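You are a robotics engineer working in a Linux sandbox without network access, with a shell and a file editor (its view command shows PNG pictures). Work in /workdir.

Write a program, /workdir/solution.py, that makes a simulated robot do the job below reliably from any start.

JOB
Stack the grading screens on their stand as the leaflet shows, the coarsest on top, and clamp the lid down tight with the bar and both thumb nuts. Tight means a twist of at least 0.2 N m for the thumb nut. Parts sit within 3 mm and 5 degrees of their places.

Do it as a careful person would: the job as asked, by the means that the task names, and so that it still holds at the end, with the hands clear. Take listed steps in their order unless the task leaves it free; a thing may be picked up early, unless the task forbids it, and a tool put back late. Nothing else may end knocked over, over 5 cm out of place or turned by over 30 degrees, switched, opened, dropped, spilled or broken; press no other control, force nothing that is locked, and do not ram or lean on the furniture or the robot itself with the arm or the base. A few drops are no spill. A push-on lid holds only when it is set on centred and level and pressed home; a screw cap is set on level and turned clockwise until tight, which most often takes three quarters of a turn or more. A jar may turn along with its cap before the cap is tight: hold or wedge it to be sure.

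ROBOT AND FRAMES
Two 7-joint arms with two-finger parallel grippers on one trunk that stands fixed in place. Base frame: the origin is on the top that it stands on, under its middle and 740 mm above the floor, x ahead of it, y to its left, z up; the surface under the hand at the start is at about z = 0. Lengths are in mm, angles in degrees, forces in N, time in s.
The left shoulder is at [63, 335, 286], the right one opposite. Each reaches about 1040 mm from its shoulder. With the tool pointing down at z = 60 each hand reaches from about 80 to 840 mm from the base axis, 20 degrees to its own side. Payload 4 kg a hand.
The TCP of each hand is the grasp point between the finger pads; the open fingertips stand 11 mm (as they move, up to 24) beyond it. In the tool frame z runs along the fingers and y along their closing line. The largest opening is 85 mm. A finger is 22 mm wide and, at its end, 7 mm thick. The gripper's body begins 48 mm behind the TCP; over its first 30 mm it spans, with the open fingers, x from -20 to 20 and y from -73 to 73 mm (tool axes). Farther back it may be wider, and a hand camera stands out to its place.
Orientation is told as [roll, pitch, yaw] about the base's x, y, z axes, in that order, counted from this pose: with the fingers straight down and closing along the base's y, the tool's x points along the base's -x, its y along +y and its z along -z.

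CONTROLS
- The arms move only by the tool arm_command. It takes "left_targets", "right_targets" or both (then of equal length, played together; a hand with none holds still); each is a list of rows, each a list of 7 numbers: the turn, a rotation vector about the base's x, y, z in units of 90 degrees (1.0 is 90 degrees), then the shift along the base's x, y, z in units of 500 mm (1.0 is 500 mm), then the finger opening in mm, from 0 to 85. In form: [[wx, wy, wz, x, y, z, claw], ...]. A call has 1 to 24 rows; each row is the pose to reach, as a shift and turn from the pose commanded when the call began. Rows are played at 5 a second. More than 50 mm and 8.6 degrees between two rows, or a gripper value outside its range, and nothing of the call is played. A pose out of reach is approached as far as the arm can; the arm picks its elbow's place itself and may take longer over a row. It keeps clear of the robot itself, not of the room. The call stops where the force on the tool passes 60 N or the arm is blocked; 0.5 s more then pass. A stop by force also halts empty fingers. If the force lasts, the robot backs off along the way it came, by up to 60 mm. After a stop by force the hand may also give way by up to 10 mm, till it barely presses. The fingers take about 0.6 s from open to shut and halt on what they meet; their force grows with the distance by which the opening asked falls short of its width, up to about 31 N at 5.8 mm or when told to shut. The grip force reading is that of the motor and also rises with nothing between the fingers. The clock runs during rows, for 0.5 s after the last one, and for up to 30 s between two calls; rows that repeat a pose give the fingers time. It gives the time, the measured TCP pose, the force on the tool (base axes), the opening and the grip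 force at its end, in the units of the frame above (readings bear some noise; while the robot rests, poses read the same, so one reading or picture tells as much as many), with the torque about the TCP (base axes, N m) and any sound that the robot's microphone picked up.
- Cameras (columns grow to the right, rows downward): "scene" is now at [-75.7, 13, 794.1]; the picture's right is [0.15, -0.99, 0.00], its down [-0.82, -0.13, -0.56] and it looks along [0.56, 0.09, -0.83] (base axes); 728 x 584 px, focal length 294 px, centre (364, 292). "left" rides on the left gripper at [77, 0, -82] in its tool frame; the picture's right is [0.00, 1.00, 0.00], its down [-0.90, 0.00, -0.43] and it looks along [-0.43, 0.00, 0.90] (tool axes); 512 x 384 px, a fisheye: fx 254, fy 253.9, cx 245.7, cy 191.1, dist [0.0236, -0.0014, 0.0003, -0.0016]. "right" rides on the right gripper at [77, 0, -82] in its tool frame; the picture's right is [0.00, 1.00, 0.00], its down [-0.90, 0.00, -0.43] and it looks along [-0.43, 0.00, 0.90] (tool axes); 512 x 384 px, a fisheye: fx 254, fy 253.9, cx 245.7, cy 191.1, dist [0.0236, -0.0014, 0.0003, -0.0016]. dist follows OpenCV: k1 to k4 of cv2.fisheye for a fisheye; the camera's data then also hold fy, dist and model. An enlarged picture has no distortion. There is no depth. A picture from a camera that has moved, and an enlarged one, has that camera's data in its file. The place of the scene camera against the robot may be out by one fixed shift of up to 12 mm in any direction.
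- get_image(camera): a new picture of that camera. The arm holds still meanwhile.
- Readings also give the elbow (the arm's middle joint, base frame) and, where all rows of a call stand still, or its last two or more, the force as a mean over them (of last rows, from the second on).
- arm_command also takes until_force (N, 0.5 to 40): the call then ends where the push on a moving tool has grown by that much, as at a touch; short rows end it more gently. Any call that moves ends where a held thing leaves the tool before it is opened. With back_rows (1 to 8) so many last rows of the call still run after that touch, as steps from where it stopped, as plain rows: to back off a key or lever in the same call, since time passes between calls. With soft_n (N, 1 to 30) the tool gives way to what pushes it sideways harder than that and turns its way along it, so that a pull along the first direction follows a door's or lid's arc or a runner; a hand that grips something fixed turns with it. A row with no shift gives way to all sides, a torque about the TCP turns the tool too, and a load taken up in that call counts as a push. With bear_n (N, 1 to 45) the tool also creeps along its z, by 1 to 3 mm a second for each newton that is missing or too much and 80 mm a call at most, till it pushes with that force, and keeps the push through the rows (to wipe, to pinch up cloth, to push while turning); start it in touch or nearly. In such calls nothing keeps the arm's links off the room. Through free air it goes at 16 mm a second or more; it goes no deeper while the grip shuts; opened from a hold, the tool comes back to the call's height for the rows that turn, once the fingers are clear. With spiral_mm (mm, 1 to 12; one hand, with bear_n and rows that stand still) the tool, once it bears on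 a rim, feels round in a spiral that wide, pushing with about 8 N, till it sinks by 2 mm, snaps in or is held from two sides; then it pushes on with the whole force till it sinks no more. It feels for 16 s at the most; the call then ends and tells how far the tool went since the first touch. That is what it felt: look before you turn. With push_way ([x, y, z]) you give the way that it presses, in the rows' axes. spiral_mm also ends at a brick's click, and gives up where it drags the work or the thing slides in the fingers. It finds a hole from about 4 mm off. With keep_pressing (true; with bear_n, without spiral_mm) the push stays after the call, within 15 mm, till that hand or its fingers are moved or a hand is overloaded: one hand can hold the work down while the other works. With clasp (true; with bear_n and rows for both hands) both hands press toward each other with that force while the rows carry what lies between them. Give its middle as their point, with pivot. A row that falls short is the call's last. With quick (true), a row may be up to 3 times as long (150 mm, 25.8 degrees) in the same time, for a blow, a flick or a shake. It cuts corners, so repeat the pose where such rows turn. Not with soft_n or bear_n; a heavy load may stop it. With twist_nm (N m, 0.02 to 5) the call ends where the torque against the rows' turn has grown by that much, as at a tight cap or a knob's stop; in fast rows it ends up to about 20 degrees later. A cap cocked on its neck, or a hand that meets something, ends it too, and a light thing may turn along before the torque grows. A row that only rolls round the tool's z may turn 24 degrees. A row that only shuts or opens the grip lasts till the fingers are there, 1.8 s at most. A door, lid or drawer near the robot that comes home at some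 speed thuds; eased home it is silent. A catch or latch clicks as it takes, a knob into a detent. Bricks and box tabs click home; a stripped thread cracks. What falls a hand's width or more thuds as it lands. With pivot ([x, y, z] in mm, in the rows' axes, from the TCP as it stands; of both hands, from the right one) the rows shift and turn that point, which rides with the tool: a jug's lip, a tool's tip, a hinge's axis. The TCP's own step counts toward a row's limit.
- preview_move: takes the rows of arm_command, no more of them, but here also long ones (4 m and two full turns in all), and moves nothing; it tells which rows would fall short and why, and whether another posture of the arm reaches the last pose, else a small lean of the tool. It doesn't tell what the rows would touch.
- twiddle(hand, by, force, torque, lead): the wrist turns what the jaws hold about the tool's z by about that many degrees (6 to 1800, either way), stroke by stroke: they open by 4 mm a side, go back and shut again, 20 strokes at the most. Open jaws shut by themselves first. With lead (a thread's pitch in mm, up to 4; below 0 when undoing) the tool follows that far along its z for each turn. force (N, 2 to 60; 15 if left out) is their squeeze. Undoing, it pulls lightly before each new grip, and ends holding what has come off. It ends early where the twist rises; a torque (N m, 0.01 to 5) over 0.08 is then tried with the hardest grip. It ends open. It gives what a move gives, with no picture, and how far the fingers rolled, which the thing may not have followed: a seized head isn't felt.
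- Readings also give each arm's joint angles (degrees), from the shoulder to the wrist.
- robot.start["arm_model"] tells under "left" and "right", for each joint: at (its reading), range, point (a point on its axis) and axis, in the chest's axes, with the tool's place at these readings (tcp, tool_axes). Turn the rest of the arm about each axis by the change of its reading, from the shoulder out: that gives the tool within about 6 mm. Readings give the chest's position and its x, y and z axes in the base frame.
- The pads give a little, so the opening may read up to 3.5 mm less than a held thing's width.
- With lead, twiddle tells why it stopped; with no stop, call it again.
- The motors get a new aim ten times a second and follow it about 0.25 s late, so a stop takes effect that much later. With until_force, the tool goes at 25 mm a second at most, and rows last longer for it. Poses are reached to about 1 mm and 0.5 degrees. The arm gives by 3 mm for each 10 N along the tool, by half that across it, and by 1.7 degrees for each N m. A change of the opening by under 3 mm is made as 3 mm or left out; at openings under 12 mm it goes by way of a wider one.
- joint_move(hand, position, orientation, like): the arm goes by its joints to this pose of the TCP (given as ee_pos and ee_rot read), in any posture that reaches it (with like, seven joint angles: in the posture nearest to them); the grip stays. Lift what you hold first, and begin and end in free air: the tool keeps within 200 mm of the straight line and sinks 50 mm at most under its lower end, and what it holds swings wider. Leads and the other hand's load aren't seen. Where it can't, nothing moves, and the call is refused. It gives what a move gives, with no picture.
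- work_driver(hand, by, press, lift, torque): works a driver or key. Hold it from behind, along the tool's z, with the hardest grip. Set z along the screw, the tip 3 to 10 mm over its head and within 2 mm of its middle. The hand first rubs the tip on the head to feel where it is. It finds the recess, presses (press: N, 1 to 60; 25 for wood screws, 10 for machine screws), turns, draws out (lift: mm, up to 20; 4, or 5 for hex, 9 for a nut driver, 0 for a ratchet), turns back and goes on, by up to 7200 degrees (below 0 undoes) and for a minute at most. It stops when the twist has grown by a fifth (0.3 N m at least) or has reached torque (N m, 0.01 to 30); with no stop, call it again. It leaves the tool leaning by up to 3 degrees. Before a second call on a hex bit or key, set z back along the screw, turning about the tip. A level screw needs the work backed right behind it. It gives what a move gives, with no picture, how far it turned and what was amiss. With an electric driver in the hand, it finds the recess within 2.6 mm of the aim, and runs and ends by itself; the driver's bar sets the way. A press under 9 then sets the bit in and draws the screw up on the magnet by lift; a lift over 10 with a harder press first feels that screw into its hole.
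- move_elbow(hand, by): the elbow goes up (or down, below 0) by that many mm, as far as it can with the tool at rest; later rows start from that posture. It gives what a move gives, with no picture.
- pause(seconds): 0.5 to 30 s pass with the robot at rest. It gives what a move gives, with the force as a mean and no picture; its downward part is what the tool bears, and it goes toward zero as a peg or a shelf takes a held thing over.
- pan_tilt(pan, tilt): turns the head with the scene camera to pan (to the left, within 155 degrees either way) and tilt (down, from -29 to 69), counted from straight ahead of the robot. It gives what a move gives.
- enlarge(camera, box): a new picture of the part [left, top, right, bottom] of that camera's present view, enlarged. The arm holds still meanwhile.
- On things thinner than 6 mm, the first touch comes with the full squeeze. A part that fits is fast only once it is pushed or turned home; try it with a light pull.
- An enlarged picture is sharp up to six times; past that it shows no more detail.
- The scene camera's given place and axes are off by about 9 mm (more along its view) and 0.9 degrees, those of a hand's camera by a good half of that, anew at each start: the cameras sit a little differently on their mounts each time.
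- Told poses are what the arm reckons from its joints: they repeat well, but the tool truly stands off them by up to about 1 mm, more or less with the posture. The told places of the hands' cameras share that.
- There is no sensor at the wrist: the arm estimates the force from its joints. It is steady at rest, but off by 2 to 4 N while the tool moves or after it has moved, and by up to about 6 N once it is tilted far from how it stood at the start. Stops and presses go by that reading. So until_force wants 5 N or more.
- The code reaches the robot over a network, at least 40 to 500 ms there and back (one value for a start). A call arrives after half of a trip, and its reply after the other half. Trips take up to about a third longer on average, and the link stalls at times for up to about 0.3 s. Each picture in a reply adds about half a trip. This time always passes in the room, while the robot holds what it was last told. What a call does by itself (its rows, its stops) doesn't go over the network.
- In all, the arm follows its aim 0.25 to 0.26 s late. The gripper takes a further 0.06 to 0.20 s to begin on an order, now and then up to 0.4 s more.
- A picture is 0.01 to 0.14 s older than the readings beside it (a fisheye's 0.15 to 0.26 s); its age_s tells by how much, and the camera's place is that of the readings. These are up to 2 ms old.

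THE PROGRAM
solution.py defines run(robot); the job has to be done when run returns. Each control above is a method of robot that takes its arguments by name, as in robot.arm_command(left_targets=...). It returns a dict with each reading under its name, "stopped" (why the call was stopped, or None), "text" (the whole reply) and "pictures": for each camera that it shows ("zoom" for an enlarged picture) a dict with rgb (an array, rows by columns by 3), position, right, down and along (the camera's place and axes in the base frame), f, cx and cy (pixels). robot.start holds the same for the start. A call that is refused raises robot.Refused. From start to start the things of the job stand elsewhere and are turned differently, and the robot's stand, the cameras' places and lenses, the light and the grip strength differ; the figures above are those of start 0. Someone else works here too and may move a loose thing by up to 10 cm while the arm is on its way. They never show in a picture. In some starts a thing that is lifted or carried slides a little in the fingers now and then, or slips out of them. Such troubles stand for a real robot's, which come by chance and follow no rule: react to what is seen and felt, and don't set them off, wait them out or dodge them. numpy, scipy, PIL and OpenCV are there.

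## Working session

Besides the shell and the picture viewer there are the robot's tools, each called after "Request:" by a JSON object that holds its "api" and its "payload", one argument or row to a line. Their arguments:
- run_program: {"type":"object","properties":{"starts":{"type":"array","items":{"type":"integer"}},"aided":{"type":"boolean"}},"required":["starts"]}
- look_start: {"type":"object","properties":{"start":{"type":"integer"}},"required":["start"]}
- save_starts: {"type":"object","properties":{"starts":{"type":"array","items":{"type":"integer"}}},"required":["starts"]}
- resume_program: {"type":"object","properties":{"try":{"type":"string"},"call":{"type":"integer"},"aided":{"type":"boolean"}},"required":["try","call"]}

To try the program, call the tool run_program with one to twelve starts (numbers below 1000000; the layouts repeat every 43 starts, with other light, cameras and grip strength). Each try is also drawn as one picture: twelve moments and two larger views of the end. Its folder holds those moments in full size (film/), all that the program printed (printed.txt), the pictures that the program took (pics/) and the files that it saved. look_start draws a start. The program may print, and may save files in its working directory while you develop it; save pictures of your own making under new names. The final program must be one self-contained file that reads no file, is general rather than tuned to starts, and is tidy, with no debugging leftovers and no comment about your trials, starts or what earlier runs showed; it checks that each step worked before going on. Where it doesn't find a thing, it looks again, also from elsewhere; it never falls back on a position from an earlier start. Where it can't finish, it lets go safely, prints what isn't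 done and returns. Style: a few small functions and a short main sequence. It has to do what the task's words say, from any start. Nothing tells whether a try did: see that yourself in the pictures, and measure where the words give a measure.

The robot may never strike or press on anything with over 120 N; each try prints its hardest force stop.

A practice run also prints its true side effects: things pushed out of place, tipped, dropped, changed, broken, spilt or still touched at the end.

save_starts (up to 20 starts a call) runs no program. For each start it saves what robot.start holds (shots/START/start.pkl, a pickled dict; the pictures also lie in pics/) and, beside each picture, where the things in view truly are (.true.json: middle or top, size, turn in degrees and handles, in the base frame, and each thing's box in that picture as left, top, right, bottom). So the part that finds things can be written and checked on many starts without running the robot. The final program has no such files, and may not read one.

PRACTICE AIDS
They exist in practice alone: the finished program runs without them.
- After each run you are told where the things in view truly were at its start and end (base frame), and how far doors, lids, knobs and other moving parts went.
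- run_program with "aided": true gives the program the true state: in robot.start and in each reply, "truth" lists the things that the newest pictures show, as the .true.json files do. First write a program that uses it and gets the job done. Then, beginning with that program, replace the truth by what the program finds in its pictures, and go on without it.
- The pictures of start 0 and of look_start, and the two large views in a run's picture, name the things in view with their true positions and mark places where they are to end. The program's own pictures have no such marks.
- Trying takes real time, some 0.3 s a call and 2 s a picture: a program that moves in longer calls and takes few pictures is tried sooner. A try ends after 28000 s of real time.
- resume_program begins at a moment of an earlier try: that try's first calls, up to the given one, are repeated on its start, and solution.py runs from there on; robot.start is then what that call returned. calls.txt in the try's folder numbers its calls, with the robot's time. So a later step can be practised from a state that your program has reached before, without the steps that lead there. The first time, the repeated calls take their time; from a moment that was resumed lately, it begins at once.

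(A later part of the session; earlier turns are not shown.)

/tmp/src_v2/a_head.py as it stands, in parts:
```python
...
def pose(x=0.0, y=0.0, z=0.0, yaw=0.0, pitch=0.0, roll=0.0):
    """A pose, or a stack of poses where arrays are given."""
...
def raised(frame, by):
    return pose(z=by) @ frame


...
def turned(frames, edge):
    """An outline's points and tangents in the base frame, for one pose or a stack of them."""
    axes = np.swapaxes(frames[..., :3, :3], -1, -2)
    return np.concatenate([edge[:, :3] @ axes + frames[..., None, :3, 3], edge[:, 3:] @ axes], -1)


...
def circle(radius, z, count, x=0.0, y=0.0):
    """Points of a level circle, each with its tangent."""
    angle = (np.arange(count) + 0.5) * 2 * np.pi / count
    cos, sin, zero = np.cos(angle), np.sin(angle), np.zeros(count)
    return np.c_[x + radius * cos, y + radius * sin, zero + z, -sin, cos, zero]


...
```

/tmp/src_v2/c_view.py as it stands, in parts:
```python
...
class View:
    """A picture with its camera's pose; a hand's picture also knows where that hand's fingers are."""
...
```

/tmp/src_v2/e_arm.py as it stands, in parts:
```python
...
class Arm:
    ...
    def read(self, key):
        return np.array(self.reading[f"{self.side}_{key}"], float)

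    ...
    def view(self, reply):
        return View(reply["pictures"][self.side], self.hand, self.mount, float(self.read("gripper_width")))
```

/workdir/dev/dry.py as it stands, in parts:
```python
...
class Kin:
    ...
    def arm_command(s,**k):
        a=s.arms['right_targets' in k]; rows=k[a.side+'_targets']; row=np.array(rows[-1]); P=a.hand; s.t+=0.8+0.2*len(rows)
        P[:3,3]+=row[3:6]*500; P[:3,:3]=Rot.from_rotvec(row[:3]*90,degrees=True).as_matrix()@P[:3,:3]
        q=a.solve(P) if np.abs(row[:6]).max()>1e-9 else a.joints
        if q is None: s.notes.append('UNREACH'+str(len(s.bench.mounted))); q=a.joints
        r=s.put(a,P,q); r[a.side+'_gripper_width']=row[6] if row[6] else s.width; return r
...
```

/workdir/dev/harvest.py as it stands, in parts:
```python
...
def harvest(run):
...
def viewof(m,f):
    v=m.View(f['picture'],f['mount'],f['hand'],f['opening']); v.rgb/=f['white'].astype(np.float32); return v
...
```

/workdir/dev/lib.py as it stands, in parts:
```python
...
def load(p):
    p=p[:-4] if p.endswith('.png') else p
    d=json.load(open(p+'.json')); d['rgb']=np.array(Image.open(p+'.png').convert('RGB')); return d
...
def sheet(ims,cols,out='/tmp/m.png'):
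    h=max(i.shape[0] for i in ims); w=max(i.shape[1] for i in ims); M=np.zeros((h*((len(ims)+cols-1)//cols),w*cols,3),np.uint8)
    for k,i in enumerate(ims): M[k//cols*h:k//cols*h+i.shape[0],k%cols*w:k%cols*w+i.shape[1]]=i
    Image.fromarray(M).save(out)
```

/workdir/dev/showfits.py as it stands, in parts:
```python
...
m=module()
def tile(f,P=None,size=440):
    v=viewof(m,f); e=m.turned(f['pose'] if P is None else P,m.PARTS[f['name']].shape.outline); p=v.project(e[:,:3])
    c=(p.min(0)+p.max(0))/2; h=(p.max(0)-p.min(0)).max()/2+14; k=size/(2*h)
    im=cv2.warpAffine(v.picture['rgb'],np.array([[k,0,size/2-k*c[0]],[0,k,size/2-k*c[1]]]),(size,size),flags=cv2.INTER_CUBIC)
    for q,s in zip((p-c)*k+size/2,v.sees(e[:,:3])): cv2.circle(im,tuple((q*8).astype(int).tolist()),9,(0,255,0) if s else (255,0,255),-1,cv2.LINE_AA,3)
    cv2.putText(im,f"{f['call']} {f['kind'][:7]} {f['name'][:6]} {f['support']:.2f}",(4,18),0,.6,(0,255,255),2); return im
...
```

```bash
cd /workdir; sed -e 's/None//g' -e 's/stopped in row/STOP/' -e 's/(left hand): the torque grew by the amount asked; the commanded pose is now the measured one//' runs/015_start1/printed.txt | cut -c1-170
```

```text
start 715.0 [346.3, 64.5, 211.0] [0.0, -0.2, -179.8] F [-1.7, -0.9, 1.2] T [0.03, -0.11, -0.01] 48.3 0.0 [-1.9, -43.4]  [290.0, -200.0] 
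down 716.3 [346.2, 64.4, 209.1] [0.0, -0.2, -179.8] F [-1.7, -0.4, 2.3] T [0.02, -0.24, 0.17] 48.3 0.0 [-1.9, -43.4]  [290.0, -200.0] 
open 717.9 [346.2, 64.4, 209.4] [0.0, -0.2, -179.8] F [-1.7, -0.4, 2.3] T [0.03, -0.25, 0.16] 40.3 0.0 [-1.9, -43.4]  [290.0, -200.0] 
back 721.2 [345.7, 64.3, 209.3] [0.0, 0.0, -120.0] F [-0.9, -0.4, 1.1] T [0.2, -0.15, 0.09] 40.3 0.1 [11.7, -98.5]  [350.0, -140.0] 
shut 722.9 [345.9, 64.2, 209.2] [-0.1, 0.1, -119.6] F [0.1, -0.7, 1.0] T [0.14, -0.05, 0.16] 27.4 21.9 [11.8, -98.9]  [350.0, -140.0] 
turn 724.4 [345.9, 64.3, 209.2] [-0.1, 0.1, -134.8] F [-2.1, -0.9, 1.9] T [0.22, -0.23, -0.08] 27.4 21.7 [8.7, -84.9]  [330.0, -160.0] 
turn 725.9 [345.8, 64.3, 209.1] [-0.1, 0.1, -150.1] F [-1.5, 0.7, 1.7] T [0.03, -0.32, -0.06] 27.4 21.6 [5.6, -70.8]  [320.0, -170.0] 
turn 727.4 [345.8, 64.3, 209.1] [-0.1, 0.1, -164.8] F [-2.1, 0.6, 0.2] T [0.06, -0.25, 0.06] 27.4 22.0 [2.5, -57.2]  [300.0, -190.0] 
turn 728.9 [345.8, 64.3, 209.0] [-0.1, 0.1, -180.0] F [-4.4, -0.4, 0.4] T [0.03, -0.68, 0.12] 27.4 22.2 [-0.5, -43.2]  [290.0, -200.0] 
turn 730.4 [345.8, 64.4, 209.0] [-0.1, 0.2, 165.3] F [-2.3, 0.1, -0.5] T [0.03, -0.38, -0.11] 27.4 21.8 [-3.5, -29.5]  [270.0, -220.0] 
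turn 731.9 [345.9, 64.4, 208.9] [0.0, -0.2, 150.2] F [-2.5, -0.3, 0.4] T [0.17, -0.53, 0.05] 27.4 21.6 [-6.7, -15.4]  [260.0, -230.0] 
turn 734.3 [345.9, 64.4, 208.9] [0.0, -0.3, 135.2] F [-1.8, -0.8, -0.1] T [0.29, -0.37, 0.05] 27.4 22.4 [-9.8, -1.6]  [240.0, -250.0] 
turn 735.8 [345.9, 64.4, 208.8] [0.0, -0.3, 120.2] F [-1.3, -2.6, -2.8] T [0.3, -0.35, -0.06] 27.4 21.7 [-12.9, 12.1]  [230.0, -260.0] 
open 738.1 [345.9, 64.4, 209.6] [0.0, -0.3, 120.2] F [-1.0, -1.7, 0.3] T [0.25, -0.33, 0.04] 40.3 0.0 [-12.9, 12.1]  [230.0, -260.0] 
back 741.4 [345.8, 64.3, 209.5] [0.0, 0.0, -119.6] F [-2.5, -1.3, 3.2] T [0.14, -0.34, 0.05] 40.3 0.1 [10.1, -99.4]  [350.0, -140.0] 
shut 742.9 [345.7, 63.8, 209.9] [0.0, 0.0, -119.9] F [-2.5, -0.9, 3.5] T [0.17, -0.32, 0.05] 27.4 21.9 [10.1, -99.2]  [350.0, -140.0] 
turn 744.4 [345.6, 63.9, 209.9] [0.0, 0.0, -135.0] F [-2.7, -1.0, 0.7] T [0.17, -0.19, 0.16] 27.4 21.7 [7.0, -85.2]  [330.0, -160.0] 
turn 745.9 [345.5, 64.0, 209.8] [0.0, 0.0, -149.8] F [-2.7, -0.9, 2.2] T [0.25, -0.47, -0.05] 27.4 22.0 [4.0, -71.5]  [320.0, -170.0] 
turn 747.4 [345.5, 64.1, 209.8] [0.0, 0.0, -165.0] F [-1.4, 0.6, 1.0] T [0.18, -0.27, -0.12] 27.4 22.1 [0.9, -57.5]  [300.0, -190.0] 
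turn 748.8 [345.5, 64.2, 209.7] [0.0, 0.0, -179.9] F [-1.8, 0.8, 0.2] T [-0.1, -0.32, 0.06] 27.4 21.1 [0.2, -42.8]  [290.0, -200.0] 
turn 750.3 [345.8, 64.4, 209.6] [0.0, 0.0, 165.2] F [-2.9, 0.0, 0.4] T [0.06, -0.51, 0.02] 27.4 21.8 [-2.8, -29.0]  [270.0, -220.0] 
turn 751.8 [345.8, 64.5, 209.5] [0.0, 0.0, 150.1] F [-2.5, 0.8, 0.1] T [-0.01, -0.45, 0.12] 27.4 22.4 [-5.9, -15.0]  [260.0, -230.0] 
turn 753.3 [345.9, 64.5, 209.4] [0.0, 0.0, 135.2] F [-1.1, -1.0, -0.1] T [0.11, -0.13, 0.1] 27.4 21.9 [-9.0, -1.3]  [240.0, -250.0] 
turn 754.8 [345.9, 64.6, 209.4] [0.0, 0.0, 120.2] F [-0.5, 0.2, 0.8] T [-0.07, -0.11, 0.17] 27.4 21.7 [-12.1, 12.5]  [230.0, -260.0] 
open 756.3 [345.9, 64.6, 209.3] [0.0, 0.0, 120.3] F [-0.7, -0.1, 0.7] T [-0.06, -0.13, 0.18] 40.3 0.0 [-12.1, 12.5]  [230.0, -260.0] 
back 759.6 [346.1, 64.7, 209.1] [0.2, -0.1, -119.5] F [-1.4, -0.7, 1.1] T [0.17, -0.44, 0.16] 40.3 0.1 [10.9, -99.1]  [350.0, -140.0] 
shut 761.3 [345.8, 64.3, 209.1] [0.2, -0.1, -119.7] F [-1.3, -0.7, 1.1] T [0.21, -0.37, 0.15] 27.0 22.4 [10.8, -99.0]  [350.0, -140.0] 
turn 762.8 [345.8, 64.3, 209.1] [0.2, -0.1, -134.7] F [-1.0, -0.4, 1.2] T [0.02, -0.19, 0.0] 27.0 22.0 [7.7, -85.0]  [330.0, -160.0] 
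turn 764.3 [345.9, 64.3, 209.0] [0.2, -0.1, -149.6] F [-3.0, -1.9, 0.3] T [0.34, -0.51, 0.08] 27.0 21.9 [4.7, -71.2]  [320.0, -170.0] 
turn 765.8 [345.9, 64.3, 208.9] [0.1, -0.1, -164.8] F [-1.8, -1.4, -0.6] T [0.18, -0.32, 0.07] 27.0 21.4 [1.6, -57.0]  [300.0, -190.0] 
turn 768.0 [345.9, 64.3, 208.9] [0.2, -0.1, -179.7] F [-1.9, -0.5, 2.8] T [0.05, -0.53, 0.02] 27.0 21.6 [-1.4, -43.2]  [290.0, -200.0] 
turn 770.3 [345.9, 64.3, 208.8] [0.1, -0.1, 164.9] F [-2.3, -0.8, 0.5] T [0.1, -0.3, -0.18] 27.0 22.1 [-4.5, -29.1]  [270.0, -220.0] 
turn 771.8 [345.9, 64.3, 208.8] [0.1, -0.1, 150.2] F [-2.0, -1.5, -2.5] T [0.13, -0.4, -0.03] 27.0 22.0 [-7.5, -15.5]  [260.0, -230.0] 
turn 773.3 [345.9, 64.2, 208.7] [0.1, -0.2, 135.1] F [-1.3, -0.8, -2.0] T [0.01, -0.39, 0.1] 27.0 21.9 [-10.6, -1.6]  [240.0, -250.0] 
turn 774.8 [346.0, 64.2, 209.9] [0.0, -0.1, 120.4] F [-2.1, -0.8, -1.0] T [0.04, -0.3, 0.02] 27.7 21.7 [-11.4, 12.6]  [230.0, -260.0] 
open 777.0 [346.1, 64.1, 209.7] [0.1, -0.1, 120.3] F [-2.1, -1.1, 1.2] T [0.17, -0.47, -0.05] 39.9 0.0 [-11.5, 12.8]  [230.0, -260.0] 
back 780.4 [345.8, 64.2, 209.6] [-0.1, 0.1, -119.5] F [-3.2, -0.1, 0.0] T [0.19, -0.7, 0.01] 39.9 0.0 [11.5, -99.2]  [350.0, -140.0] 
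shut 782.0 [346.1, 64.0, 209.5] [-0.1, 0.2, -119.7] F [-2.8, -0.5, 0.0] T [0.27, -0.66, 0.05] 27.7 21.9 [11.4, -99.0]  [350.0, -140.0] 
turn 783.6 [346.0, 64.0, 209.4] [-0.1, 0.2, -134.8] F [-5.4, -0.8, 0.7] T [0.22, -0.86, 0.13] 27.7 21.7 [8.3, -85.2]  [330.0, -160.0] 
turn 785.1 [346.2, 64.3, 209.5] [0.2, 0.0, -149.4] F [-2.3, 1.0, 1.1] T [-0.05, -0.49, 0.31] 27.7 21.6 [5.3, -71.2]  [320.0, -170.0] 
turn 786.6 [346.1, 64.2, 209.5] [0.1, -0.1, -164.9] F [-0.2, -0.3, 0.8] T [0.06, -0.2, 0.02] 27.7 21.9 [2.2, -56.8]  [300.0, -190.0] 
turn 788.1 [346.1, 64.2, 209.5] [0.0, -0.3, -179.7] F [-3.5, 0.3, 2.4] T [0.19, -0.46, 0.27] 27.7 21.4 [-0.9, -43.2]  [290.0, -200.0] 
turn 789.6 [346.6, 64.0, 209.5] [-0.1, -0.1, 165.2] F [-1.8, -1.1, 0.1] T [-0.01, -0.19, -0.04] 27.7 21.5 [-3.9, -29.4]  [270.0, -220.0] 
turn 791.1 [345.9, 64.3, 209.5] [-0.1, -0.2, 150.7] F [-4.5, -0.1, -0.2] T [-0.2, -0.47, 0.27] 27.7 21.6 [-6.9, -16.0]  [260.0, -230.0] 
turn 792.6 [346.0, 64.3, 209.4] [-0.1, -0.1, 135.1] F [-3.4, 0.9, 1.1] T [-0.11, -0.35, 0.03] 27.7 22.0 [-10.1, -1.7]  [240.0, -250.0] 
turn 794.1 [346.1, 64.1, 209.4] [-0.1, 0.0, 120.7] F [-2.0, -1.9, -0.2] T [0.35, -0.2, 0.25] 27.7 21.7 [-13.2, 11.4]  [230.0, -260.0] 
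open 795.6 [346.1, 64.1, 209.4] [-0.1, 0.0, 120.1] F [-1.6, -1.5, -0.6] T [0.39, -0.22, 0.02] 39.9 0.1 [-13.3, 12.0]  [230.0, -260.0] 
back 798.9 [346.1, 64.1, 209.8] [0.0, 0.0, -119.7] F [-2.4, -1.0, 1.0] T [0.19, -0.26, -0.04] 39.9 0.0 [12.4, -98.5]  [350.0, -140.0] 
shut 800.4 [346.1, 64.2, 209.7] [0.0, 0.0, -119.8] F [-2.3, -1.4, 1.1] T [0.2, -0.28, 0.0] 27.7 21.7 [12.4, -98.4]  [350.0, -140.0] 
turn 801.9 [346.1, 64.1, 209.6] [0.0, 0.0, -134.8] F [-1.8, -1.0, -0.4] T [-0.03, -0.28, 0.05] 27.7 22.7 [9.3, -84.5]  [330.0, -160.0] 
turn 803.4 [346.0, 64.1, 209.6] [-0.1, -0.1, -149.4] F [-2.0, -2.2, 1.9] T [0.09, -0.08, 0.16] 27.7 22.0 [6.3, -70.9]  [320.0, -170.0] 
turn 804.9 [346.4, 64.2, 209.6] [0.0, -0.1, -164.6] F [0.6, 0.5, 2.2] T [-0.1, -0.07, 0.06] 27.7 21.5 [3.2, -56.8]  [300.0, -190.0] 
turn 806.4 [346.2, 64.1, 209.6] [0.0, 0.1, -179.3] F [-0.3, -0.4, 1.4] T [0.1, -0.13, 0.1] 27.7 21.7 [0.2, -43.5]  [290.0, -200.0] 
turn 808.0 [346.0, 64.2, 209.5] [-0.1, 0.1, 165.3] F [-3.2, 0.1, 0.0] T [0.0, -0.49, 0.06] 27.7 21.8 [-2.9, -29.3]  [270.0, -220.0] 
turn 809.5 [346.0, 64.2, 209.6] [-0.1, 0.0, 150.6] F [-1.7, 0.5, 1.7] T [-0.12, -0.37, 0.16] 27.7 21.3 [-6.0, -15.6]  [260.0, -230.0] 
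turn 811.0 [346.0, 64.3, 209.5] [-0.1, 0.1, 135.1] F [-2.4, 0.5, 1.2] T [-0.12, -0.41, 0.04] 27.7 22.1 [-9.2, -1.4]  [240.0, -250.0] 
turn 812.5 [346.0, 64.4, 209.5] [-0.1, 0.1, 120.4] F [-1.9, -2.1, 1.8] T [0.35, -0.17, 0.31] 27.7 21.7 [-12.3, 12.2]  [230.0, -260.0] 
open 814.2 [346.0, 64.4, 209.5] [-0.1, 0.1, 120.4] F [-1.6, -2.1, 1.5] T [0.34, -0.2, 0.13] 39.9 0.0 [-12.3, 12.3]  [230.0, -260.0] 
back 816.3 [346.5, 63.8, 209.5] [0.2, 0.1, -179.4] F [-1.9, 0.2, 1.7] T [0.05, -0.39, -0.02] 39.9 0.0 [-0.7, -43.3]  [290.0, -200.0] 
shut 817.8 [346.0, 64.2, 209.5] [0.2, 0.0, -179.6] F [-1.7, 0.8, 2.2] T [0.04, -0.35, 0.07] 27.7 21.4 [-0.7, -43.2]  [290.0, -200.0] 
twist0.15 820.7 [346.2, 64.1, 209.4] [0.0, 0.1, 155.2] F [-2.2, -1.8, 2.9] T [0.22, -0.35, 0.03] 27.4 21.8 [-5.9, -20.1] STOP 10  [260.0, -230.0] 
pause 822.5 [346.3, 64.1, 209.4] [0.0, 0.1, 155.3] F [-2.7, -1.7, 2.8] T [0.09, -0.22, 0.23] 27.4 21.9 [-5.9, -20.3]   
open 824.1 [346.3, 64.1, 209.4] [0.0, 0.1, 155.3] F [-1.7, -2.6, 2.4] T [0.28, -0.31, 0.1] 40.3 0.1 [-5.9, -20.3]  [260.0, -230.0] 
back 826.2 [346.5, 64.3, 209.0] [0.2, 0.0, -144.6] F [-2.4, 0.8, -0.6] T [-0.15, -0.42, -0.13] 40.3 0.0 [5.6, -75.9]  [320.0, -170.0] 
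shut 827.9 [346.3, 64.7, 209.0] [0.1, -0.1, -144.7] F [-2.8, 1.5, -0.5] T [0.05, -0.34, -0.13] 27.4 22.1 [5.6, -75.8]  [320.0, -170.0] 
twist0.2 829.1 [346.5, 64.8, 209.1] [0.1, -0.1, -145.0] F [-1.8, 0.3, -0.8] T [0.05, -0.43, 0.08] 27.4 21.3 [5.5, -75.5] STOP 2  [320.0, -170.0] 
pause 831.0 [346.4, 64.8, 209.1] [0.1, -0.1, -144.9] F [-1.4, 0.1, -0.4] T [0.16, -0.49, 0.19] 27.4 21.9 [5.5, -75.6]   
open 832.7 [346.4, 64.8, 209.0] [0.1, -0.1, -144.9] F [-1.8, -0.6, -0.7] T [0.09, -0.45, 0.03] 40.3 0.1 [5.5, -75.6]  [320.0, -170.0] 
back 834.8 [346.4, 64.7, 209.1] [0.3, -0.2, -85.0] F [-1.1, 0.2, -0.2] T [-0.09, -0.3, -0.04] 40.3 0.1 [17.1, -131.4]  [360.0, -110.0] 
shut 836.5 [346.0, 64.5, 208.9] [0.1, -0.2, -85.1] F [-3.5, 0.1, 0.9] T [-0.15, -0.16, 0.03] 27.4 21.6 [17.0, -131.2]  [360.0, -110.0] 
twist0.25 840.6 [346.0, 64.2, 208.7] [0.1, 0.0, -119.3] F [-3.0, -1.8, 1.0] T [0.39, -0.48, -0.15] 27.7 21.8 [10.0, -99.8] STOP 12  [350.0, -140.0] 
pause 842.5 [346.0, 64.2, 208.7] [0.1, 0.0, -119.2] F [-3.5, -2.8, 1.1] T [0.36, -0.48, -0.11] 27.7 21.9 [10.0, -99.9]   
open 844.3 [346.2, 64.4, 208.7] [0.1, 0.0, -119.1] F [-2.6, -2.2, 1.0] T [0.4, -0.49, -0.07] 39.9 0.1 [10.0, -99.8]  [350.0, -140.0] 
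back 846.4 [345.7, 64.6, 209.0] [0.3, -0.2, -59.0] F [-1.8, -0.5, 1.2] T [0.34, -0.24, -0.1] 39.9 0.0 [21.8, -155.9]  [360.0, -80.0] 
shut 848.1 [345.8, 64.5, 208.9] [0.2, -0.2, -59.1] F [-2.4, -0.6, 1.5] T [0.21, -0.09, -0.02] 27.7 21.8 [21.7, -155.8]  [360.0, -80.0] 
twist0.3 853.2 [346.0, 64.1, 208.6] [0.0, 0.1, -92.4] F [-1.1, -0.9, 0.5] T [0.23, -0.19, -0.04] 27.7 21.4 [14.8, -125.0] STOP 13  [360.0, -110.0] 
pause 855.1 [346.1, 64.1, 208.6] [0.0, 0.1, -92.3] F [-1.2, -1.2, 0.5] T [0.27, -0.21, 0.08] 27.7 21.2 [14.8, -125.1]   
open 856.6 [346.0, 64.1, 208.6] [0.0, 0.1, -92.3] F [-1.5, -1.2, 0.6] T [0.22, -0.24, 0.03] 39.9 0.0 [14.8, -125.1]  [360.0, -110.0] 
up 858.3 [345.6, 63.9, 259.3] [0.0, 0.1, -92.3] F [-1.6, -1.6, -2.3] T [0.25, -0.32, 0.0] 39.9 0.1 [15.0, -126.3]  [360.0, -50.0] 
```

```bash
cd /workdir; cat > solution.py <<'E'
import numpy as np
def run(robot):
    def nut():
        t=[t for t in robot.get_image(camera='left')['truth'] if t['name']=='thumb nut' and t['centre'][2]>100]
        return [(x['centre'],x['yaw']) for x in t]
    def show(tag,r):
        print(tag, round(r['time'],1), r['left_ee_pos'], r['left_ee_rot'], r.get('fingers rolled'), r.get('strokes'), r['stopped'], r.get('heard'), nut(), flush=True)
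        return r
    r=show('start',robot.start)
    r=show('down',robot.arm_command(left_targets=[[0,0,0,0,0,-2/500,48]]))
    for tq in (0.04,0.08,0.08,0.12,0.16,0.2,0.2,0.23,0.23,0.26,0.26,0.26,0.29,0.29,0.32,0.32):
        r=show(f'tq{tq}',robot.twiddle(hand='left',by=900 if tq<0.1 else 180,force=15,torque=tq,lead=1.25))
        d=np.array([346,64.3,209.3])-r['left_ee_pos']
        robot.arm_command(left_targets=[[0,0,0,*(d/500),42]])
E
```

```text
(no output)
```

Request:
{"api": "resume_program", "payload": {
  "try": "014_start1",
  "call": 241,
  "aided": true
}}

```text
start 1: the program ran to its end; ended at 1049 s after 51 calls; force stops 0; side effects: none; picture: runs/016_start1/film.png
truly, at the start (base frame, mm): catch pan middle [458.0, -221.0, 16.0], turned -93.0 degrees; blue grading screen middle [319.0, 195.0, 16.0], turned 66.0 degrees; green grading screen middle [302.0, -377.0, 16.0], turned 95.0 degrees; yellow grading screen middle [642.0, 70.0, 16.0], turned -137.0 degrees; red grading screen middle [219.0, -195.0, 16.0], turned 62.0 degrees; screen lid middle [311.0, 350.0, 12.0], turned -175.0 degrees; clamp bar middle [171.0, 28.0, 7.0], turned -47.0 degrees; thumb nut middle [450.0, 125.0, 7.0], turned -28.0 degrees; thumb nut middle [423.0, -314.0, 7.0], turned 44.0 degrees; grading leaflet middle [640.0, -250.0, 133.0], turned -90.0 degrees
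truly, at the end (base frame, mm): catch pan middle [329.0, -10.0, 32.0], turned -90.0 degrees; blue grading screen middle [329.0, -10.0, 58.0], turned -90.0 degrees; green grading screen middle [329.0, -10.0, 84.0], turned -90.0 degrees; yellow grading screen middle [328.0, -10.0, 110.0], turned -90.0 degrees; red grading screen middle [328.0, -10.0, 136.0], turned -90.0 degrees; screen lid middle [345.0, -10.0, 158.0], turned 156.0 degrees; clamp bar middle [345.0, -10.0, 177.0], turned 90.0 degrees; thumb nut middle [346.0, 64.0, 191.0], turned 66.0 degrees; thumb nut middle [423.0, -314.0, 7.0], turned 44.0 degrees; grading leaflet middle [640.0, -250.0, 133.0], turned -90.0 degrees
start 715.0 [346.3, 64.5, 211.0] [0.0, -0.2, -179.8] None None None None [([346.0, 64.0, 193.0], 60.0)]
down 716.7 [346.3, 64.2, 209.1] [0.0, -0.2, -179.8] None None None None [([346.0, 64.0, 193.0], 60.0)]
tq0.04 750.0 [346.0, 64.1, 208.3] [0.3, 0.1, 72.2] 334.0 4 the twist at the wrist rose to the torque asked for None [([346.0, 64.0, 191.0], 72.0)]
tq0.08 763.0 [345.7, 63.7, 209.2] [0.2, 0.1, 70.9] 0.0 2 the twist at the wrist rose to the torque asked for None [([346.0, 64.0, 191.0], 70.0)]
tq0.08 776.3 [346.0, 64.6, 208.7] [0.1, 0.1, 70.8] 0.0 2 the twist at the wrist rose to the torque asked for None [([346.0, 64.0, 191.0], 71.0)]
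tq0.12 789.7 [346.0, 64.2, 209.7] [0.1, 0.0, 69.0] 1.0 2 the twist at the wrist rose to the torque asked for None [([346.0, 64.0, 191.0], 68.0)]
tq0.16 803.2 [346.0, 64.4, 209.5] [0.1, 0.0, 67.1] 1.0 2 the twist at the wrist rose to the torque asked for None [([346.0, 64.0, 191.0], 68.0)]
tq0.2 816.6 [346.2, 64.8, 209.3] [0.1, -0.1, 66.8] 0.0 2 the twist at the wrist rose to the torque asked for None [([346.0, 64.0, 191.0], 67.0)]
tq0.2 830.0 [346.4, 65.1, 209.3] [0.1, -0.1, 66.2] 0.0 2 the twist at the wrist rose to the torque asked for None [([346.0, 64.0, 191.0], 67.0)]
tq0.23 843.5 [346.0, 64.2, 209.0] [0.1, 0.0, 65.1] 0.0 2 the twist at the wrist rose to the torque asked for None [([346.0, 64.0, 191.0], 67.0)]
tq0.23 858.8 [344.3, 63.1, 208.6] [-0.1, 0.0, 34.0] 29.0 2 the twist at the wrist rose to the torque asked for None [([346.0, 64.0, 191.0], 67.0)]
tq0.26 905.3 [345.7, 63.6, 210.2] [0.1, -0.1, 31.5] 180.0 7 None None [([346.0, 64.0, 191.0], 67.0)]
tq0.26 927.7 [347.4, 65.1, 210.2] [0.2, 0.2, 31.9] 180.0 3 None None [([346.0, 64.0, 191.0], 67.0)]
tq0.26 950.5 [346.0, 64.0, 209.7] [0.5, 0.1, 32.3] 180.0 3 None None [([346.0, 64.0, 191.0], 66.0)]
tq0.29 979.4 [346.2, 64.9, 209.4] [0.2, -0.6, 63.6] 127.0 4 the twist at the wrist rose to the torque asked for None [([346.0, 64.0, 191.0], 66.0)]
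tq0.29 1002.2 [346.1, 64.4, 210.2] [0.0, -0.3, 64.0] 180.0 3 None None [([346.0, 64.0, 191.0], 66.0)]
tq0.32 1025.0 [346.4, 64.9, 210.0] [0.1, -0.6, 64.1] 180.0 3 None None [([346.0, 64.0, 191.0], 66.0)]
tq0.32 1047.1 [346.0, 64.2, 209.5] [0.2, -0.5, 64.6] 180.0 3 None None [([346.0, 64.0, 191.0], 66.0)]
```

```bash
cd /workdir; sed -n 240,246p runs/014_start2/calls.txt; cat > solution.py <<'E'
import numpy as np
def run(robot):
    def nut(full=False):
        t=[t for t in robot.get_image(camera='right')['truth'] if t['name']=='thumb nut' and t['centre'][2]>100]
        return t if full else [(x['centre'],x['yaw']) for x in t]
    def show(tag,r):
        print(tag, round(r['time'],1), r['right_ee_pos'], r['right_ee_rot'], r.get('fingers rolled'), r.get('strokes'), str(r['stopped'])[:20], r.get('heard'), nut(), flush=True)
        return r
    print(nut(True))
    r=show('start',robot.start)
    home=np.array(r['right_ee_pos'])-[0,0,2]
    r=show('down',robot.arm_command(right_targets=[[0,0,0,0,0,-2/500,48]]))
    robot.enlarge(camera='right',box=[200,200,300,300])
    for tq in (0.04,0.04,0.08,0.12,0.16,0.2,0.2,0.23,0.26,0.3,0.3,0.35,0.35,0.4,0.45,0.5,0.6,0.8):
        r=show(f'tq{tq}',robot.twiddle(hand='right',by=900 if tq<0.1 else 90,force=15,torque=tq,lead=1.25))
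        d=home-r['right_ee_pos']
        robot.arm_command(right_targets=[[0,0,0,*(d/500),42]])
E
```

```text
240 609.3 s joint_move
241 610.5 s pause
242 610.6 s get_image
243 612.8 s arm_command
244 644.7 s twiddle
245 646.0 s arm_command
246 647.1 s arm_command
```

Request:
{"api": "resume_program", "payload": {
  "try": "014_start2",
  "call": 243,
  "aided": true
}}

```text
start 2: the program ran to its end; ended at 923 s after 59 calls; force stops 0; side effects: none; picture: runs/017_start2/film.png
truly, at the start (base frame, mm): catch pan middle [746.0, -395.0, 16.0], turned -52.0 degrees; blue grading screen middle [340.0, -367.0, 16.0], turned 141.0 degrees; green grading screen middle [638.0, -679.0, 16.0], turned 14.0 degrees; yellow grading screen middle [443.0, -71.0, 16.0], turned 0.0 degrees; red grading screen middle [466.0, -532.0, 16.0], turned -131.0 degrees; screen lid middle [208.0, -190.0, 12.0], turned -53.0 degrees; clamp bar middle [634.0, -168.0, 7.0], turned 26.0 degrees; thumb nut middle [339.0, 31.0, 7.0], turned -160.0 degrees; thumb nut middle [873.0, -498.0, 7.0], turned 133.0 degrees
truly, at the end (base frame, mm): catch pan middle [522.0, -341.0, 32.0], turned -45.0 degrees; blue grading screen middle [523.0, -341.0, 58.0], turned -45.0 degrees; green grading screen middle [523.0, -340.0, 84.0], turned -45.0 degrees; yellow grading screen middle [523.0, -340.0, 110.0], turned -44.0 degrees; red grading screen middle [523.0, -341.0, 136.0], turned -45.0 degrees; screen lid middle [534.0, -328.0, 158.0], turned -83.0 degrees; clamp bar middle [534.0, -329.0, 177.0], turned -45.0 degrees; thumb nut middle [482.0, -276.0, 191.0], turned -28.0 degrees; thumb nut middle [762.0, -441.0, 7.0], turned 73.0 degrees; grading leaflet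 middle [912.0, -290.0, 133.0], turned -45.0 degrees
[{'name': 'thumb nut', 'centre': [482.0, -276.0, 193.0], 'size': [27.0, 27.0, 14.0], 'yaw': -15.0, 'tilt': 0, 'foot_top_z': [186.0, 200.0]}]
start 612.8 [482.2, -275.3, 211.2] [0.1, -0.1, -135.0] None None None None [([482.0, -276.0, 193.0], -15.0)]
down 614.1 [482.8, -275.9, 209.0] [0.1, -0.1, -135.1] None None None None [([482.0, -276.0, 193.0], -15.0)]
tq0.04 637.5 [482.5, -276.1, 208.6] [0.1, 0.1, 77.4] 200.0 3 the twist at the wri None [([482.0, -276.0, 192.0], 138.0)]
tq0.04 676.1 [482.6, -275.9, 208.4] [-0.1, -0.1, 101.7] 124.0 5 the twist at the wri None [([482.0, -276.0, 191.0], -18.0)]
tq0.08 688.7 [482.4, -275.7, 209.6] [0.0, -0.1, 101.6] 0.0 2 the twist at the wri None [([482.0, -276.0, 191.0], -19.0)]
tq0.12 700.9 [482.4, -275.8, 209.5] [-0.1, -0.1, 101.4] 0.0 2 the twist at the wri None [([482.0, -276.0, 191.0], -19.0)]
tq0.16 713.1 [482.4, -275.7, 209.3] [0.0, -0.1, 101.0] 0.0 2 the twist at the wri None [([482.0, -276.0, 191.0], -19.0)]
tq0.2 725.7 [482.6, -276.3, 208.7] [0.0, 0.0, 99.3] 1.0 2 the twist at the wri None [([482.0, -276.0, 191.0], -21.0)]
tq0.2 738.2 [482.2, -275.1, 209.3] [0.0, -0.1, 98.1] 0.0 2 the twist at the wri None [([482.0, -276.0, 191.0], -23.0)]
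tq0.23 750.8 [482.7, -275.4, 209.2] [0.0, 0.0, 96.8] 2.0 2 the twist at the wri None [([482.0, -276.0, 191.0], -24.0)]
tq0.26 763.4 [482.4, -274.7, 209.2] [0.0, 0.0, 95.3] 1.0 2 the twist at the wri None [([482.0, -276.0, 191.0], -25.0)]
tq0.3 776.0 [482.7, -275.9, 208.9] [0.0, 0.0, 93.4] 1.0 2 the twist at the wri None [([482.0, -276.0, 191.0], -26.0)]
tq0.3 788.4 [482.7, -275.7, 208.5] [-0.1, 0.1, 91.0] 1.0 2 the twist at the wri None [([482.0, -276.0, 191.0], -26.0)]
tq0.35 802.8 [483.0, -274.5, 209.7] [-0.2, 0.1, 58.8] 29.0 2 the twist at the wri None [([482.0, -276.0, 191.0], -27.0)]
tq0.35 821.8 [482.8, -276.2, 209.3] [0.1, -0.1, -29.6] 90.0 3 None None [([482.0, -276.0, 191.0], -27.0)]
tq0.4 841.0 [482.2, -276.0, 208.5] [0.0, -0.1, 28.9] 1.0 2 the twist at the wri None [([482.0, -276.0, 191.0], -27.0)]
tq0.45 858.2 [482.7, -276.1, 209.9] [0.1, -0.5, 0.0] 90.0 2 None None [([482.0, -276.0, 191.0], -28.0)]
tq0.5 875.4 [481.3, -275.5, 209.0] [0.2, -0.7, -29.1] 90.0 2 None None [([482.0, -276.0, 191.0], -28.0)]
tq0.6 905.3 [482.3, -276.0, 208.8] [0.0, -1.0, 2.3] 90.0 3 None None [([482.0, -276.0, 191.0], -28.0)]
tq0.8 921.9 [482.6, -276.3, 209.9] [0.3, -1.1, -27.4] 90.0 2 None None [([482.0, -276.0, 191.0], -28.0)]
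```

```bash
cd /workdir; cat dev/harvest.py dev/replay.py dev/showfits.py dev/offline.py; ls runs/014_start1/pics | head -20; ls runs/014_start1/pics | wc -l
```

```text
"""replay a run with its own solution.py and collect every fit_pose call"""
import sys; sys.path.insert(0,'/workdir/dev')
from replay import *
import types, inspect
def runmodule(run):
    m=types.ModuleType('sol'); exec(compile(open(f'/workdir/runs/{run}/solution.py').read(),f'/workdir/runs/{run}/solution.py','exec'),m.__dict__); m.time.sleep=lambda s:0
    return m
def harvest(run):
    m=runmodule(run); m.log=lambda *a:0; R=Replay(run); out=[]; real=m.fit_pose
    def spy(view,outline,guess,spread,*a):
        r=real(view,outline,guess,spread,*a); f=inspect.currentframe().f_back; L=f.f_locals
        name=L.get('name') or getattr(L.get('thing'),'name',None) or f.f_back.f_locals.get('name')
        out.append(dict(call=R.k,kind=f.f_code.co_name,name=name,side=L['arm'].side if 'arm' in L else None,picture=view.picture,mount=m.inv(view.told)@view.camera,hand=view.hand,opening=view.opening,white=np.median(cv2.GaussianBlur(view.picture['rgb'].astype(np.float32),(0,0),.6)/np.maximum(view.rgb,1e-6),axis=(0,1)),guess=guess,spread=spread,pivot=a[0] if a else np.eye(4),pose=r[0],support=r[1]))
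        return r
    m.fit_pose=spy
    try: m.real_run(R)
    except (End,m.Mishap) as e: print('end',e,R.k)
    pickle.dump(out,open(f'/workdir/runs/{run}/fits.pkl','wb')); return out
def viewof(m,f):
    v=m.View(f['picture'],f['mount'],f['hand'],f['opening']); v.rgb/=f['white'].astype(np.float32); return v
import cv2
if __name__=='__main__':
    for r in sys.argv[1:]: print(r,len(harvest(r)))
import sys; sys.path.insert(0,'/workdir/dev')
from lib import *
class End(Exception): pass
def runpics(run):
    return sorted(f[:-4] for f in glob.glob(f'/workdir/runs/{run}/pics/*.png'))
class Replay:
    class Refused(Exception): pass
    def __init__(s,run,upto=None):
        s.rec=pickle.load(open(f'/workdir/runs/{run}/record.pkl','rb')); s.k=0; s.upto=upto or len(s.rec)
        n=int(run.split('start')[1]); s.pics=[p for p in runpics(run) if not os.path.basename(p).startswith('000')]
        s.start=pickle.load(open(f'/workdir/runs/{run}/start.pkl','rb')) if os.path.exists(f'/workdir/runs/{run}/start.pkl') else start(n)
    def __getattr__(s,name):
        def call(**kw):
            if s.k>=s.upto: raise End(name)
            n,nm,k,rep=s.rec[s.k]; s.k+=1
            if nm!=name: raise End(f'diverged at {n}: {name} vs {nm}')
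            rep=dict(rep)
            if name in('get_image','enlarge'):
                p=s.pics.pop(0); rep['pictures']={p.split('_')[-1]:load(p)}
            return rep
        return call
import sys; sys.path.insert(0,'/workdir/dev')
from harvest import *
m=module()
def tile(f,P=None,size=440):
    v=viewof(m,f); e=m.turned(f['pose'] if P is None else P,m.PARTS[f['name']].shape.outline); p=v.project(e[:,:3])
    c=(p.min(0)+p.max(0))/2; h=(p.max(0)-p.min(0)).max()/2+14; k=size/(2*h)
    im=cv2.warpAffine(v.picture['rgb'],np.array([[k,0,size/2-k*c[0]],[0,k,size/2-k*c[1]]]),(size,size),flags=cv2.INTER_CUBIC)
    for q,s in zip((p-c)*k+size/2,v.sees(e[:,:3])): cv2.circle(im,tuple((q*8).astype(int).tolist()),9,(0,255,0) if s else (255,0,255),-1,cv2.LINE_AA,3)
    cv2.putText(im,f"{f['call']} {f['kind'][:7]} {f['name'][:6]} {f['support']:.2f}",(4,18),0,.6,(0,255,255),2); return im
if __name__=='__main__':
    F=pickle.load(open(f'/workdir/runs/{sys.argv[1]}/fits.pkl','rb'))
    sheet([tile(f) for f in F if f['name'] and any(w in f['name'] or w==str(f['call']) for w in sys.argv[2:])],4)
import sys,time; sys.path.insert(0,'/workdir/dev')
from lib import *
m=module()
class Fake:
    class Refused(Exception): pass
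    def __init__(s,st): s.start=st
def job(s): return m.Job(Fake(start(s)))
if __name__=='__main__':
  for s in map(int,sys.argv[1:]):
    t=time.time(); j=job(s); b=j.bench; T=truth(s)
    print(s,'stand',m.show(b.stand),[int(v) for v in b.limits],'%.1fs'%(time.time()-t))
    out=[]
    for n,x,y,a in T:
        if n=='leaflet': continue
        c=[t for t in b.things if t.name==n and np.hypot(*(t.pose[:2,3]-[x,y]))<60]
        if not c: out.append(f'MISSING {n} {x:.0f},{y:.0f}'); continue
        t=c[0]; t.ok=1; per={1:360,2:180}.get(len(t.shape.turns)); da=0 if not per else (m.heading(t.pose)-a+per/2)%per-per/2
        d=np.hypot(*(t.pose[:2,3]-[x,y]))
        if d>20 or abs(da)>10 or t.score<.62: out.append(f'{n} d{d:.0f} a{da:.0f} s{t.score:.2f}')
    out+=[f'FALSE {t.name} {t.pose[:2,3].round()} {t.score:.2f}' for t in b.things if not hasattr(t,'ok')]
    print('    ',' | '.join(out),flush=True)
000_left.json
000_left.png
000_right.json
000_right.png
000_scene.json
000_scene.png
006_left.json
006_left.png
010_left.json
010_left.png
014_left.json
014_left.png
018_left.json
018_left.png
022_left.json
022_left.png
026_left.json
026_left.png
035_right.json
035_right.png
110
```

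```bash
cd /workdir; python - <<'E'
s=open('dev/harvest.py').read()
s=s.replace("; m.time.sleep=lambda s:0","").replace("mount=m.inv(view.told)@view.camera","mount=m.inv(view.hand)@view.camera").replace("m.View(f['picture'],f['mount'],f['hand'],f['opening'])","m.View(f['picture'],f['hand'],f['mount'],f['opening'])")
s=s.replace("        out.append(dict(","        if f.f_code.co_name=='tighten': name='nut'\n        out.append(dict(")
open('dev/harvest.py','w').write(s)
E
(time python dev/harvest.py 014_start1 014_start2) 2>&1 | tail -8 & python dev/harvest.py 014_start17 | tail; wait
```

```text
end the nut is not in place 906
014_start17 119
end the nut is not in place 297
014_start1 43
014_start2 46

real	1m12.798s
user	1m11.897s
sys	0m0.604s
```

```bash
cd /workdir; cat > /tmp/t.py <<'E'
import sys; sys.path.insert(0,'/workdir/dev')
from showfits import *
ims=[]
for run in ['014_start1','014_start2','014_start17']:
    F=[f for f in pickle.load(open(f'/workdir/runs/{run}/fits.pkl','rb')) if f['name']=='nut']
    ims+=[tile(F[k],size=400) for k in (0,1,3,5)]
sheet(ims,4)
E
python /tmp/t.py
```

```text
(no output)
```

View /tmp/m.png

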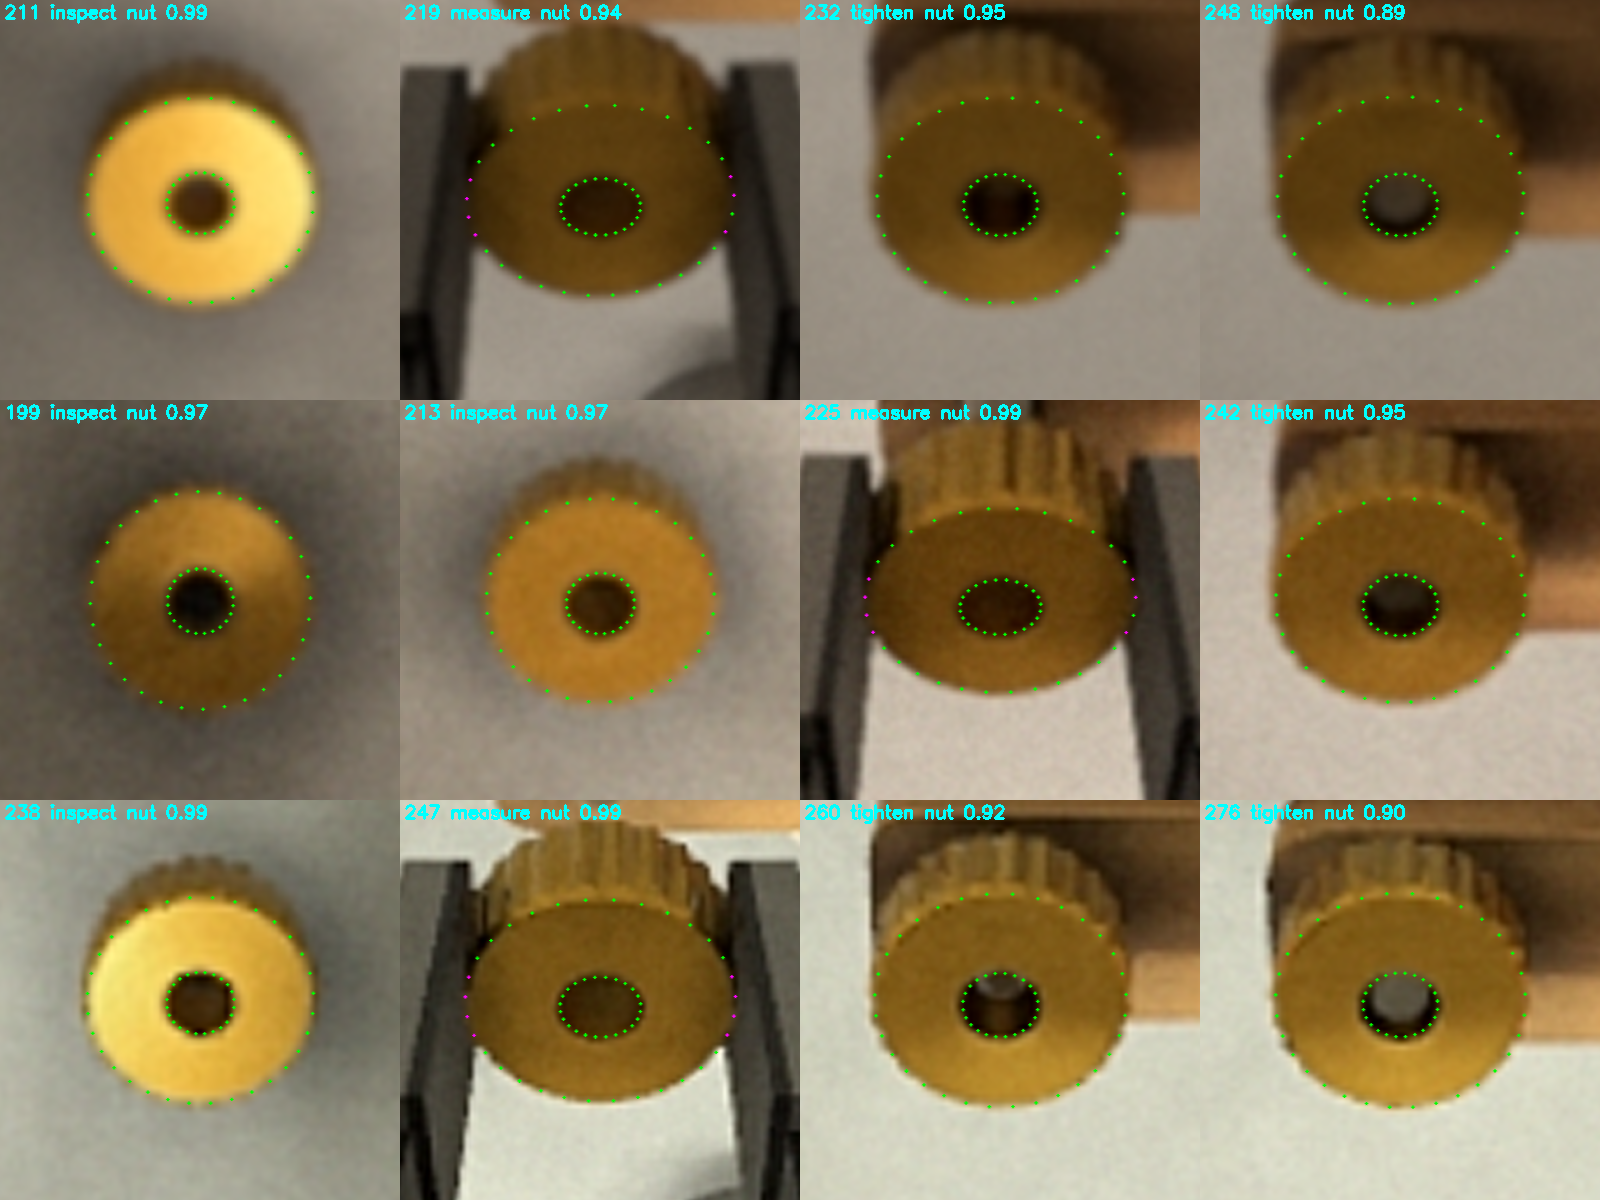

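```bash
cd /workdir; cat > /tmp/t.py <<'E'
import sys; sys.path.insert(0,'/workdir/dev')
from showfits import *
for run in ['014_start1','014_start2','014_start17']:
    F=[f for f in pickle.load(open(f'/workdir/runs/{run}/fits.pkl','rb')) if f['name']=='nut' and f['call']<330]
    for f in F:
        v=viewof(m,f)
        G=f['guess'] if f['kind']!='tighten' else m.raised(f['guess'],-4)
        if f['kind']=='inspect': G=f['pose']
        def sights(x): return [(v,m.turned(G@m.pose(x[0],x[1],x[2]),np.vstack([m.circle(x[3]+13.2,14,32),m.circle(x[4]+4,14,24)])))]
        zs=.001 if f['kind']=='inspect' else 3
        sx=2 if f['kind']=='inspect' else .02
        d=m.inv(G)@f['pose']
        x0=np.zeros(5); x0[2]=0 if f['kind']=='inspect' else d[2,3]+1.6*d[0,3]*(f['kind']=='tighten')
        x,s=m.fit(sights,x0,np.array([sx,2,zs,1,1]),(3,2,1.5))
        print(run,f['call'],f['kind'],x+[0,0,0,13.2,4],round(s,2))
E
python /tmp/t.py
```

```text
014_start1 211 inspect [ 0.05  0.04  0.   13.42  3.46] 1.0
014_start1 219 measure_hold [ 0.   -0.06 -0.25 12.8   3.97] 0.96
014_start1 223 measure_hold [-0.    0.    0.03 13.34  4.05] 0.95
014_start1 232 tighten [ 0.   -0.03  4.69 12.89  3.68] 0.95
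014_start1 240 tighten [ 0.   -0.25  1.22 12.92  3.79] 0.93
014_start1 248 tighten [ 0.    0.   -0.04 13.02  4.07] 0.92
014_start1 256 tighten [-0.   -0.02 -0.43 12.96  4.12] 0.88
014_start1 264 tighten [ 0.   -0.23 -0.06 12.95  3.98] 0.9
014_start1 272 tighten [ 0.    0.01  0.26 12.88  4.04] 0.91
014_start1 280 tighten [ 0.   -0.14  0.21 12.93  4.01] 0.93
014_start1 288 tighten [ 0.   -0.11  0.33 12.97  4.02] 0.95
014_start1 296 tighten [ 0.    0.18  0.16 12.96  4.05] 0.9
014_start2 199 inspect [-0.03  0.08  0.   13.3   3.48] 0.99
014_start2 213 inspect [ 0.07  0.03  0.   13.27  3.83] 0.95
014_start2 221 measure_hold [ 0.   -0.02  0.57 12.86  4.1 ] 0.97
014_start2 225 measure_hold [-0.   -0.07  0.02 13.32  4.13] 0.99
014_start2 234 tighten [ 0.   -0.43  4.83 12.97  3.96] 0.91
014_start2 242 tighten [ 0.   -0.31  1.51 12.97  3.91] 0.95
014_start2 250 tighten [ 0.   -0.17  0.19 12.98  4.06] 0.96
014_start2 259 inspect [-0.02 -0.07  0.   13.32  3.85] 0.95
014_start2 267 measure_hold [ 0.   -0.04  0.35 12.98  4.09] 0.95
014_start2 271 measure_hold [-0.    0.02  0.04 13.32  4.17] 0.97
014_start2 280 tighten [ 0.   -0.23  5.76 12.88  3.86] 0.95
014_start2 288 tighten [ 0.   -0.01  2.03 12.92  3.96] 0.96
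014_start2 296 tighten [ 0.   -0.15  0.99 12.86  4.06] 0.91
014_start17 238 inspect [ 0.    0.05 -0.   13.15  3.94] 0.99
014_start17 247 measure_hold [ 0.   -0.08  0.47 12.99  4.19] 0.97
014_start17 251 measure_hold [-0.   -0.01  0.05 13.3   4.22] 0.95
014_start17 260 tighten [ 0.   -0.13  4.31 13.14  4.05] 0.95
014_start17 268 tighten [ 0.   -0.25  1.28 13.19  4.18] 0.92
014_start17 276 tighten [ 0.   -0.29  0.46 13.18  4.16] 0.91
014_start17 284 tighten [ 0.   -0.19  0.33 13.09  4.08] 0.97
014_start17 292 tighten [ 0.   -0.06  0.12 13.09  4.01] 0.95
014_start17 300 tighten [-0.   -0.14 -0.32 13.16  4.15] 0.92
014_start17 308 tighten [ 0.   -0.03  0.39 13.12  4.18] 0.95
014_start17 316 tighten [ 0.   -0.    0.19 13.1   4.16] 0.93
014_start17 324 tighten [ 0.   -0.16  0.15 13.12  4.01] 0.93
014_start17 329 inspect [-0.05 -0.03  0.   13.56  3.81] 0.93
```

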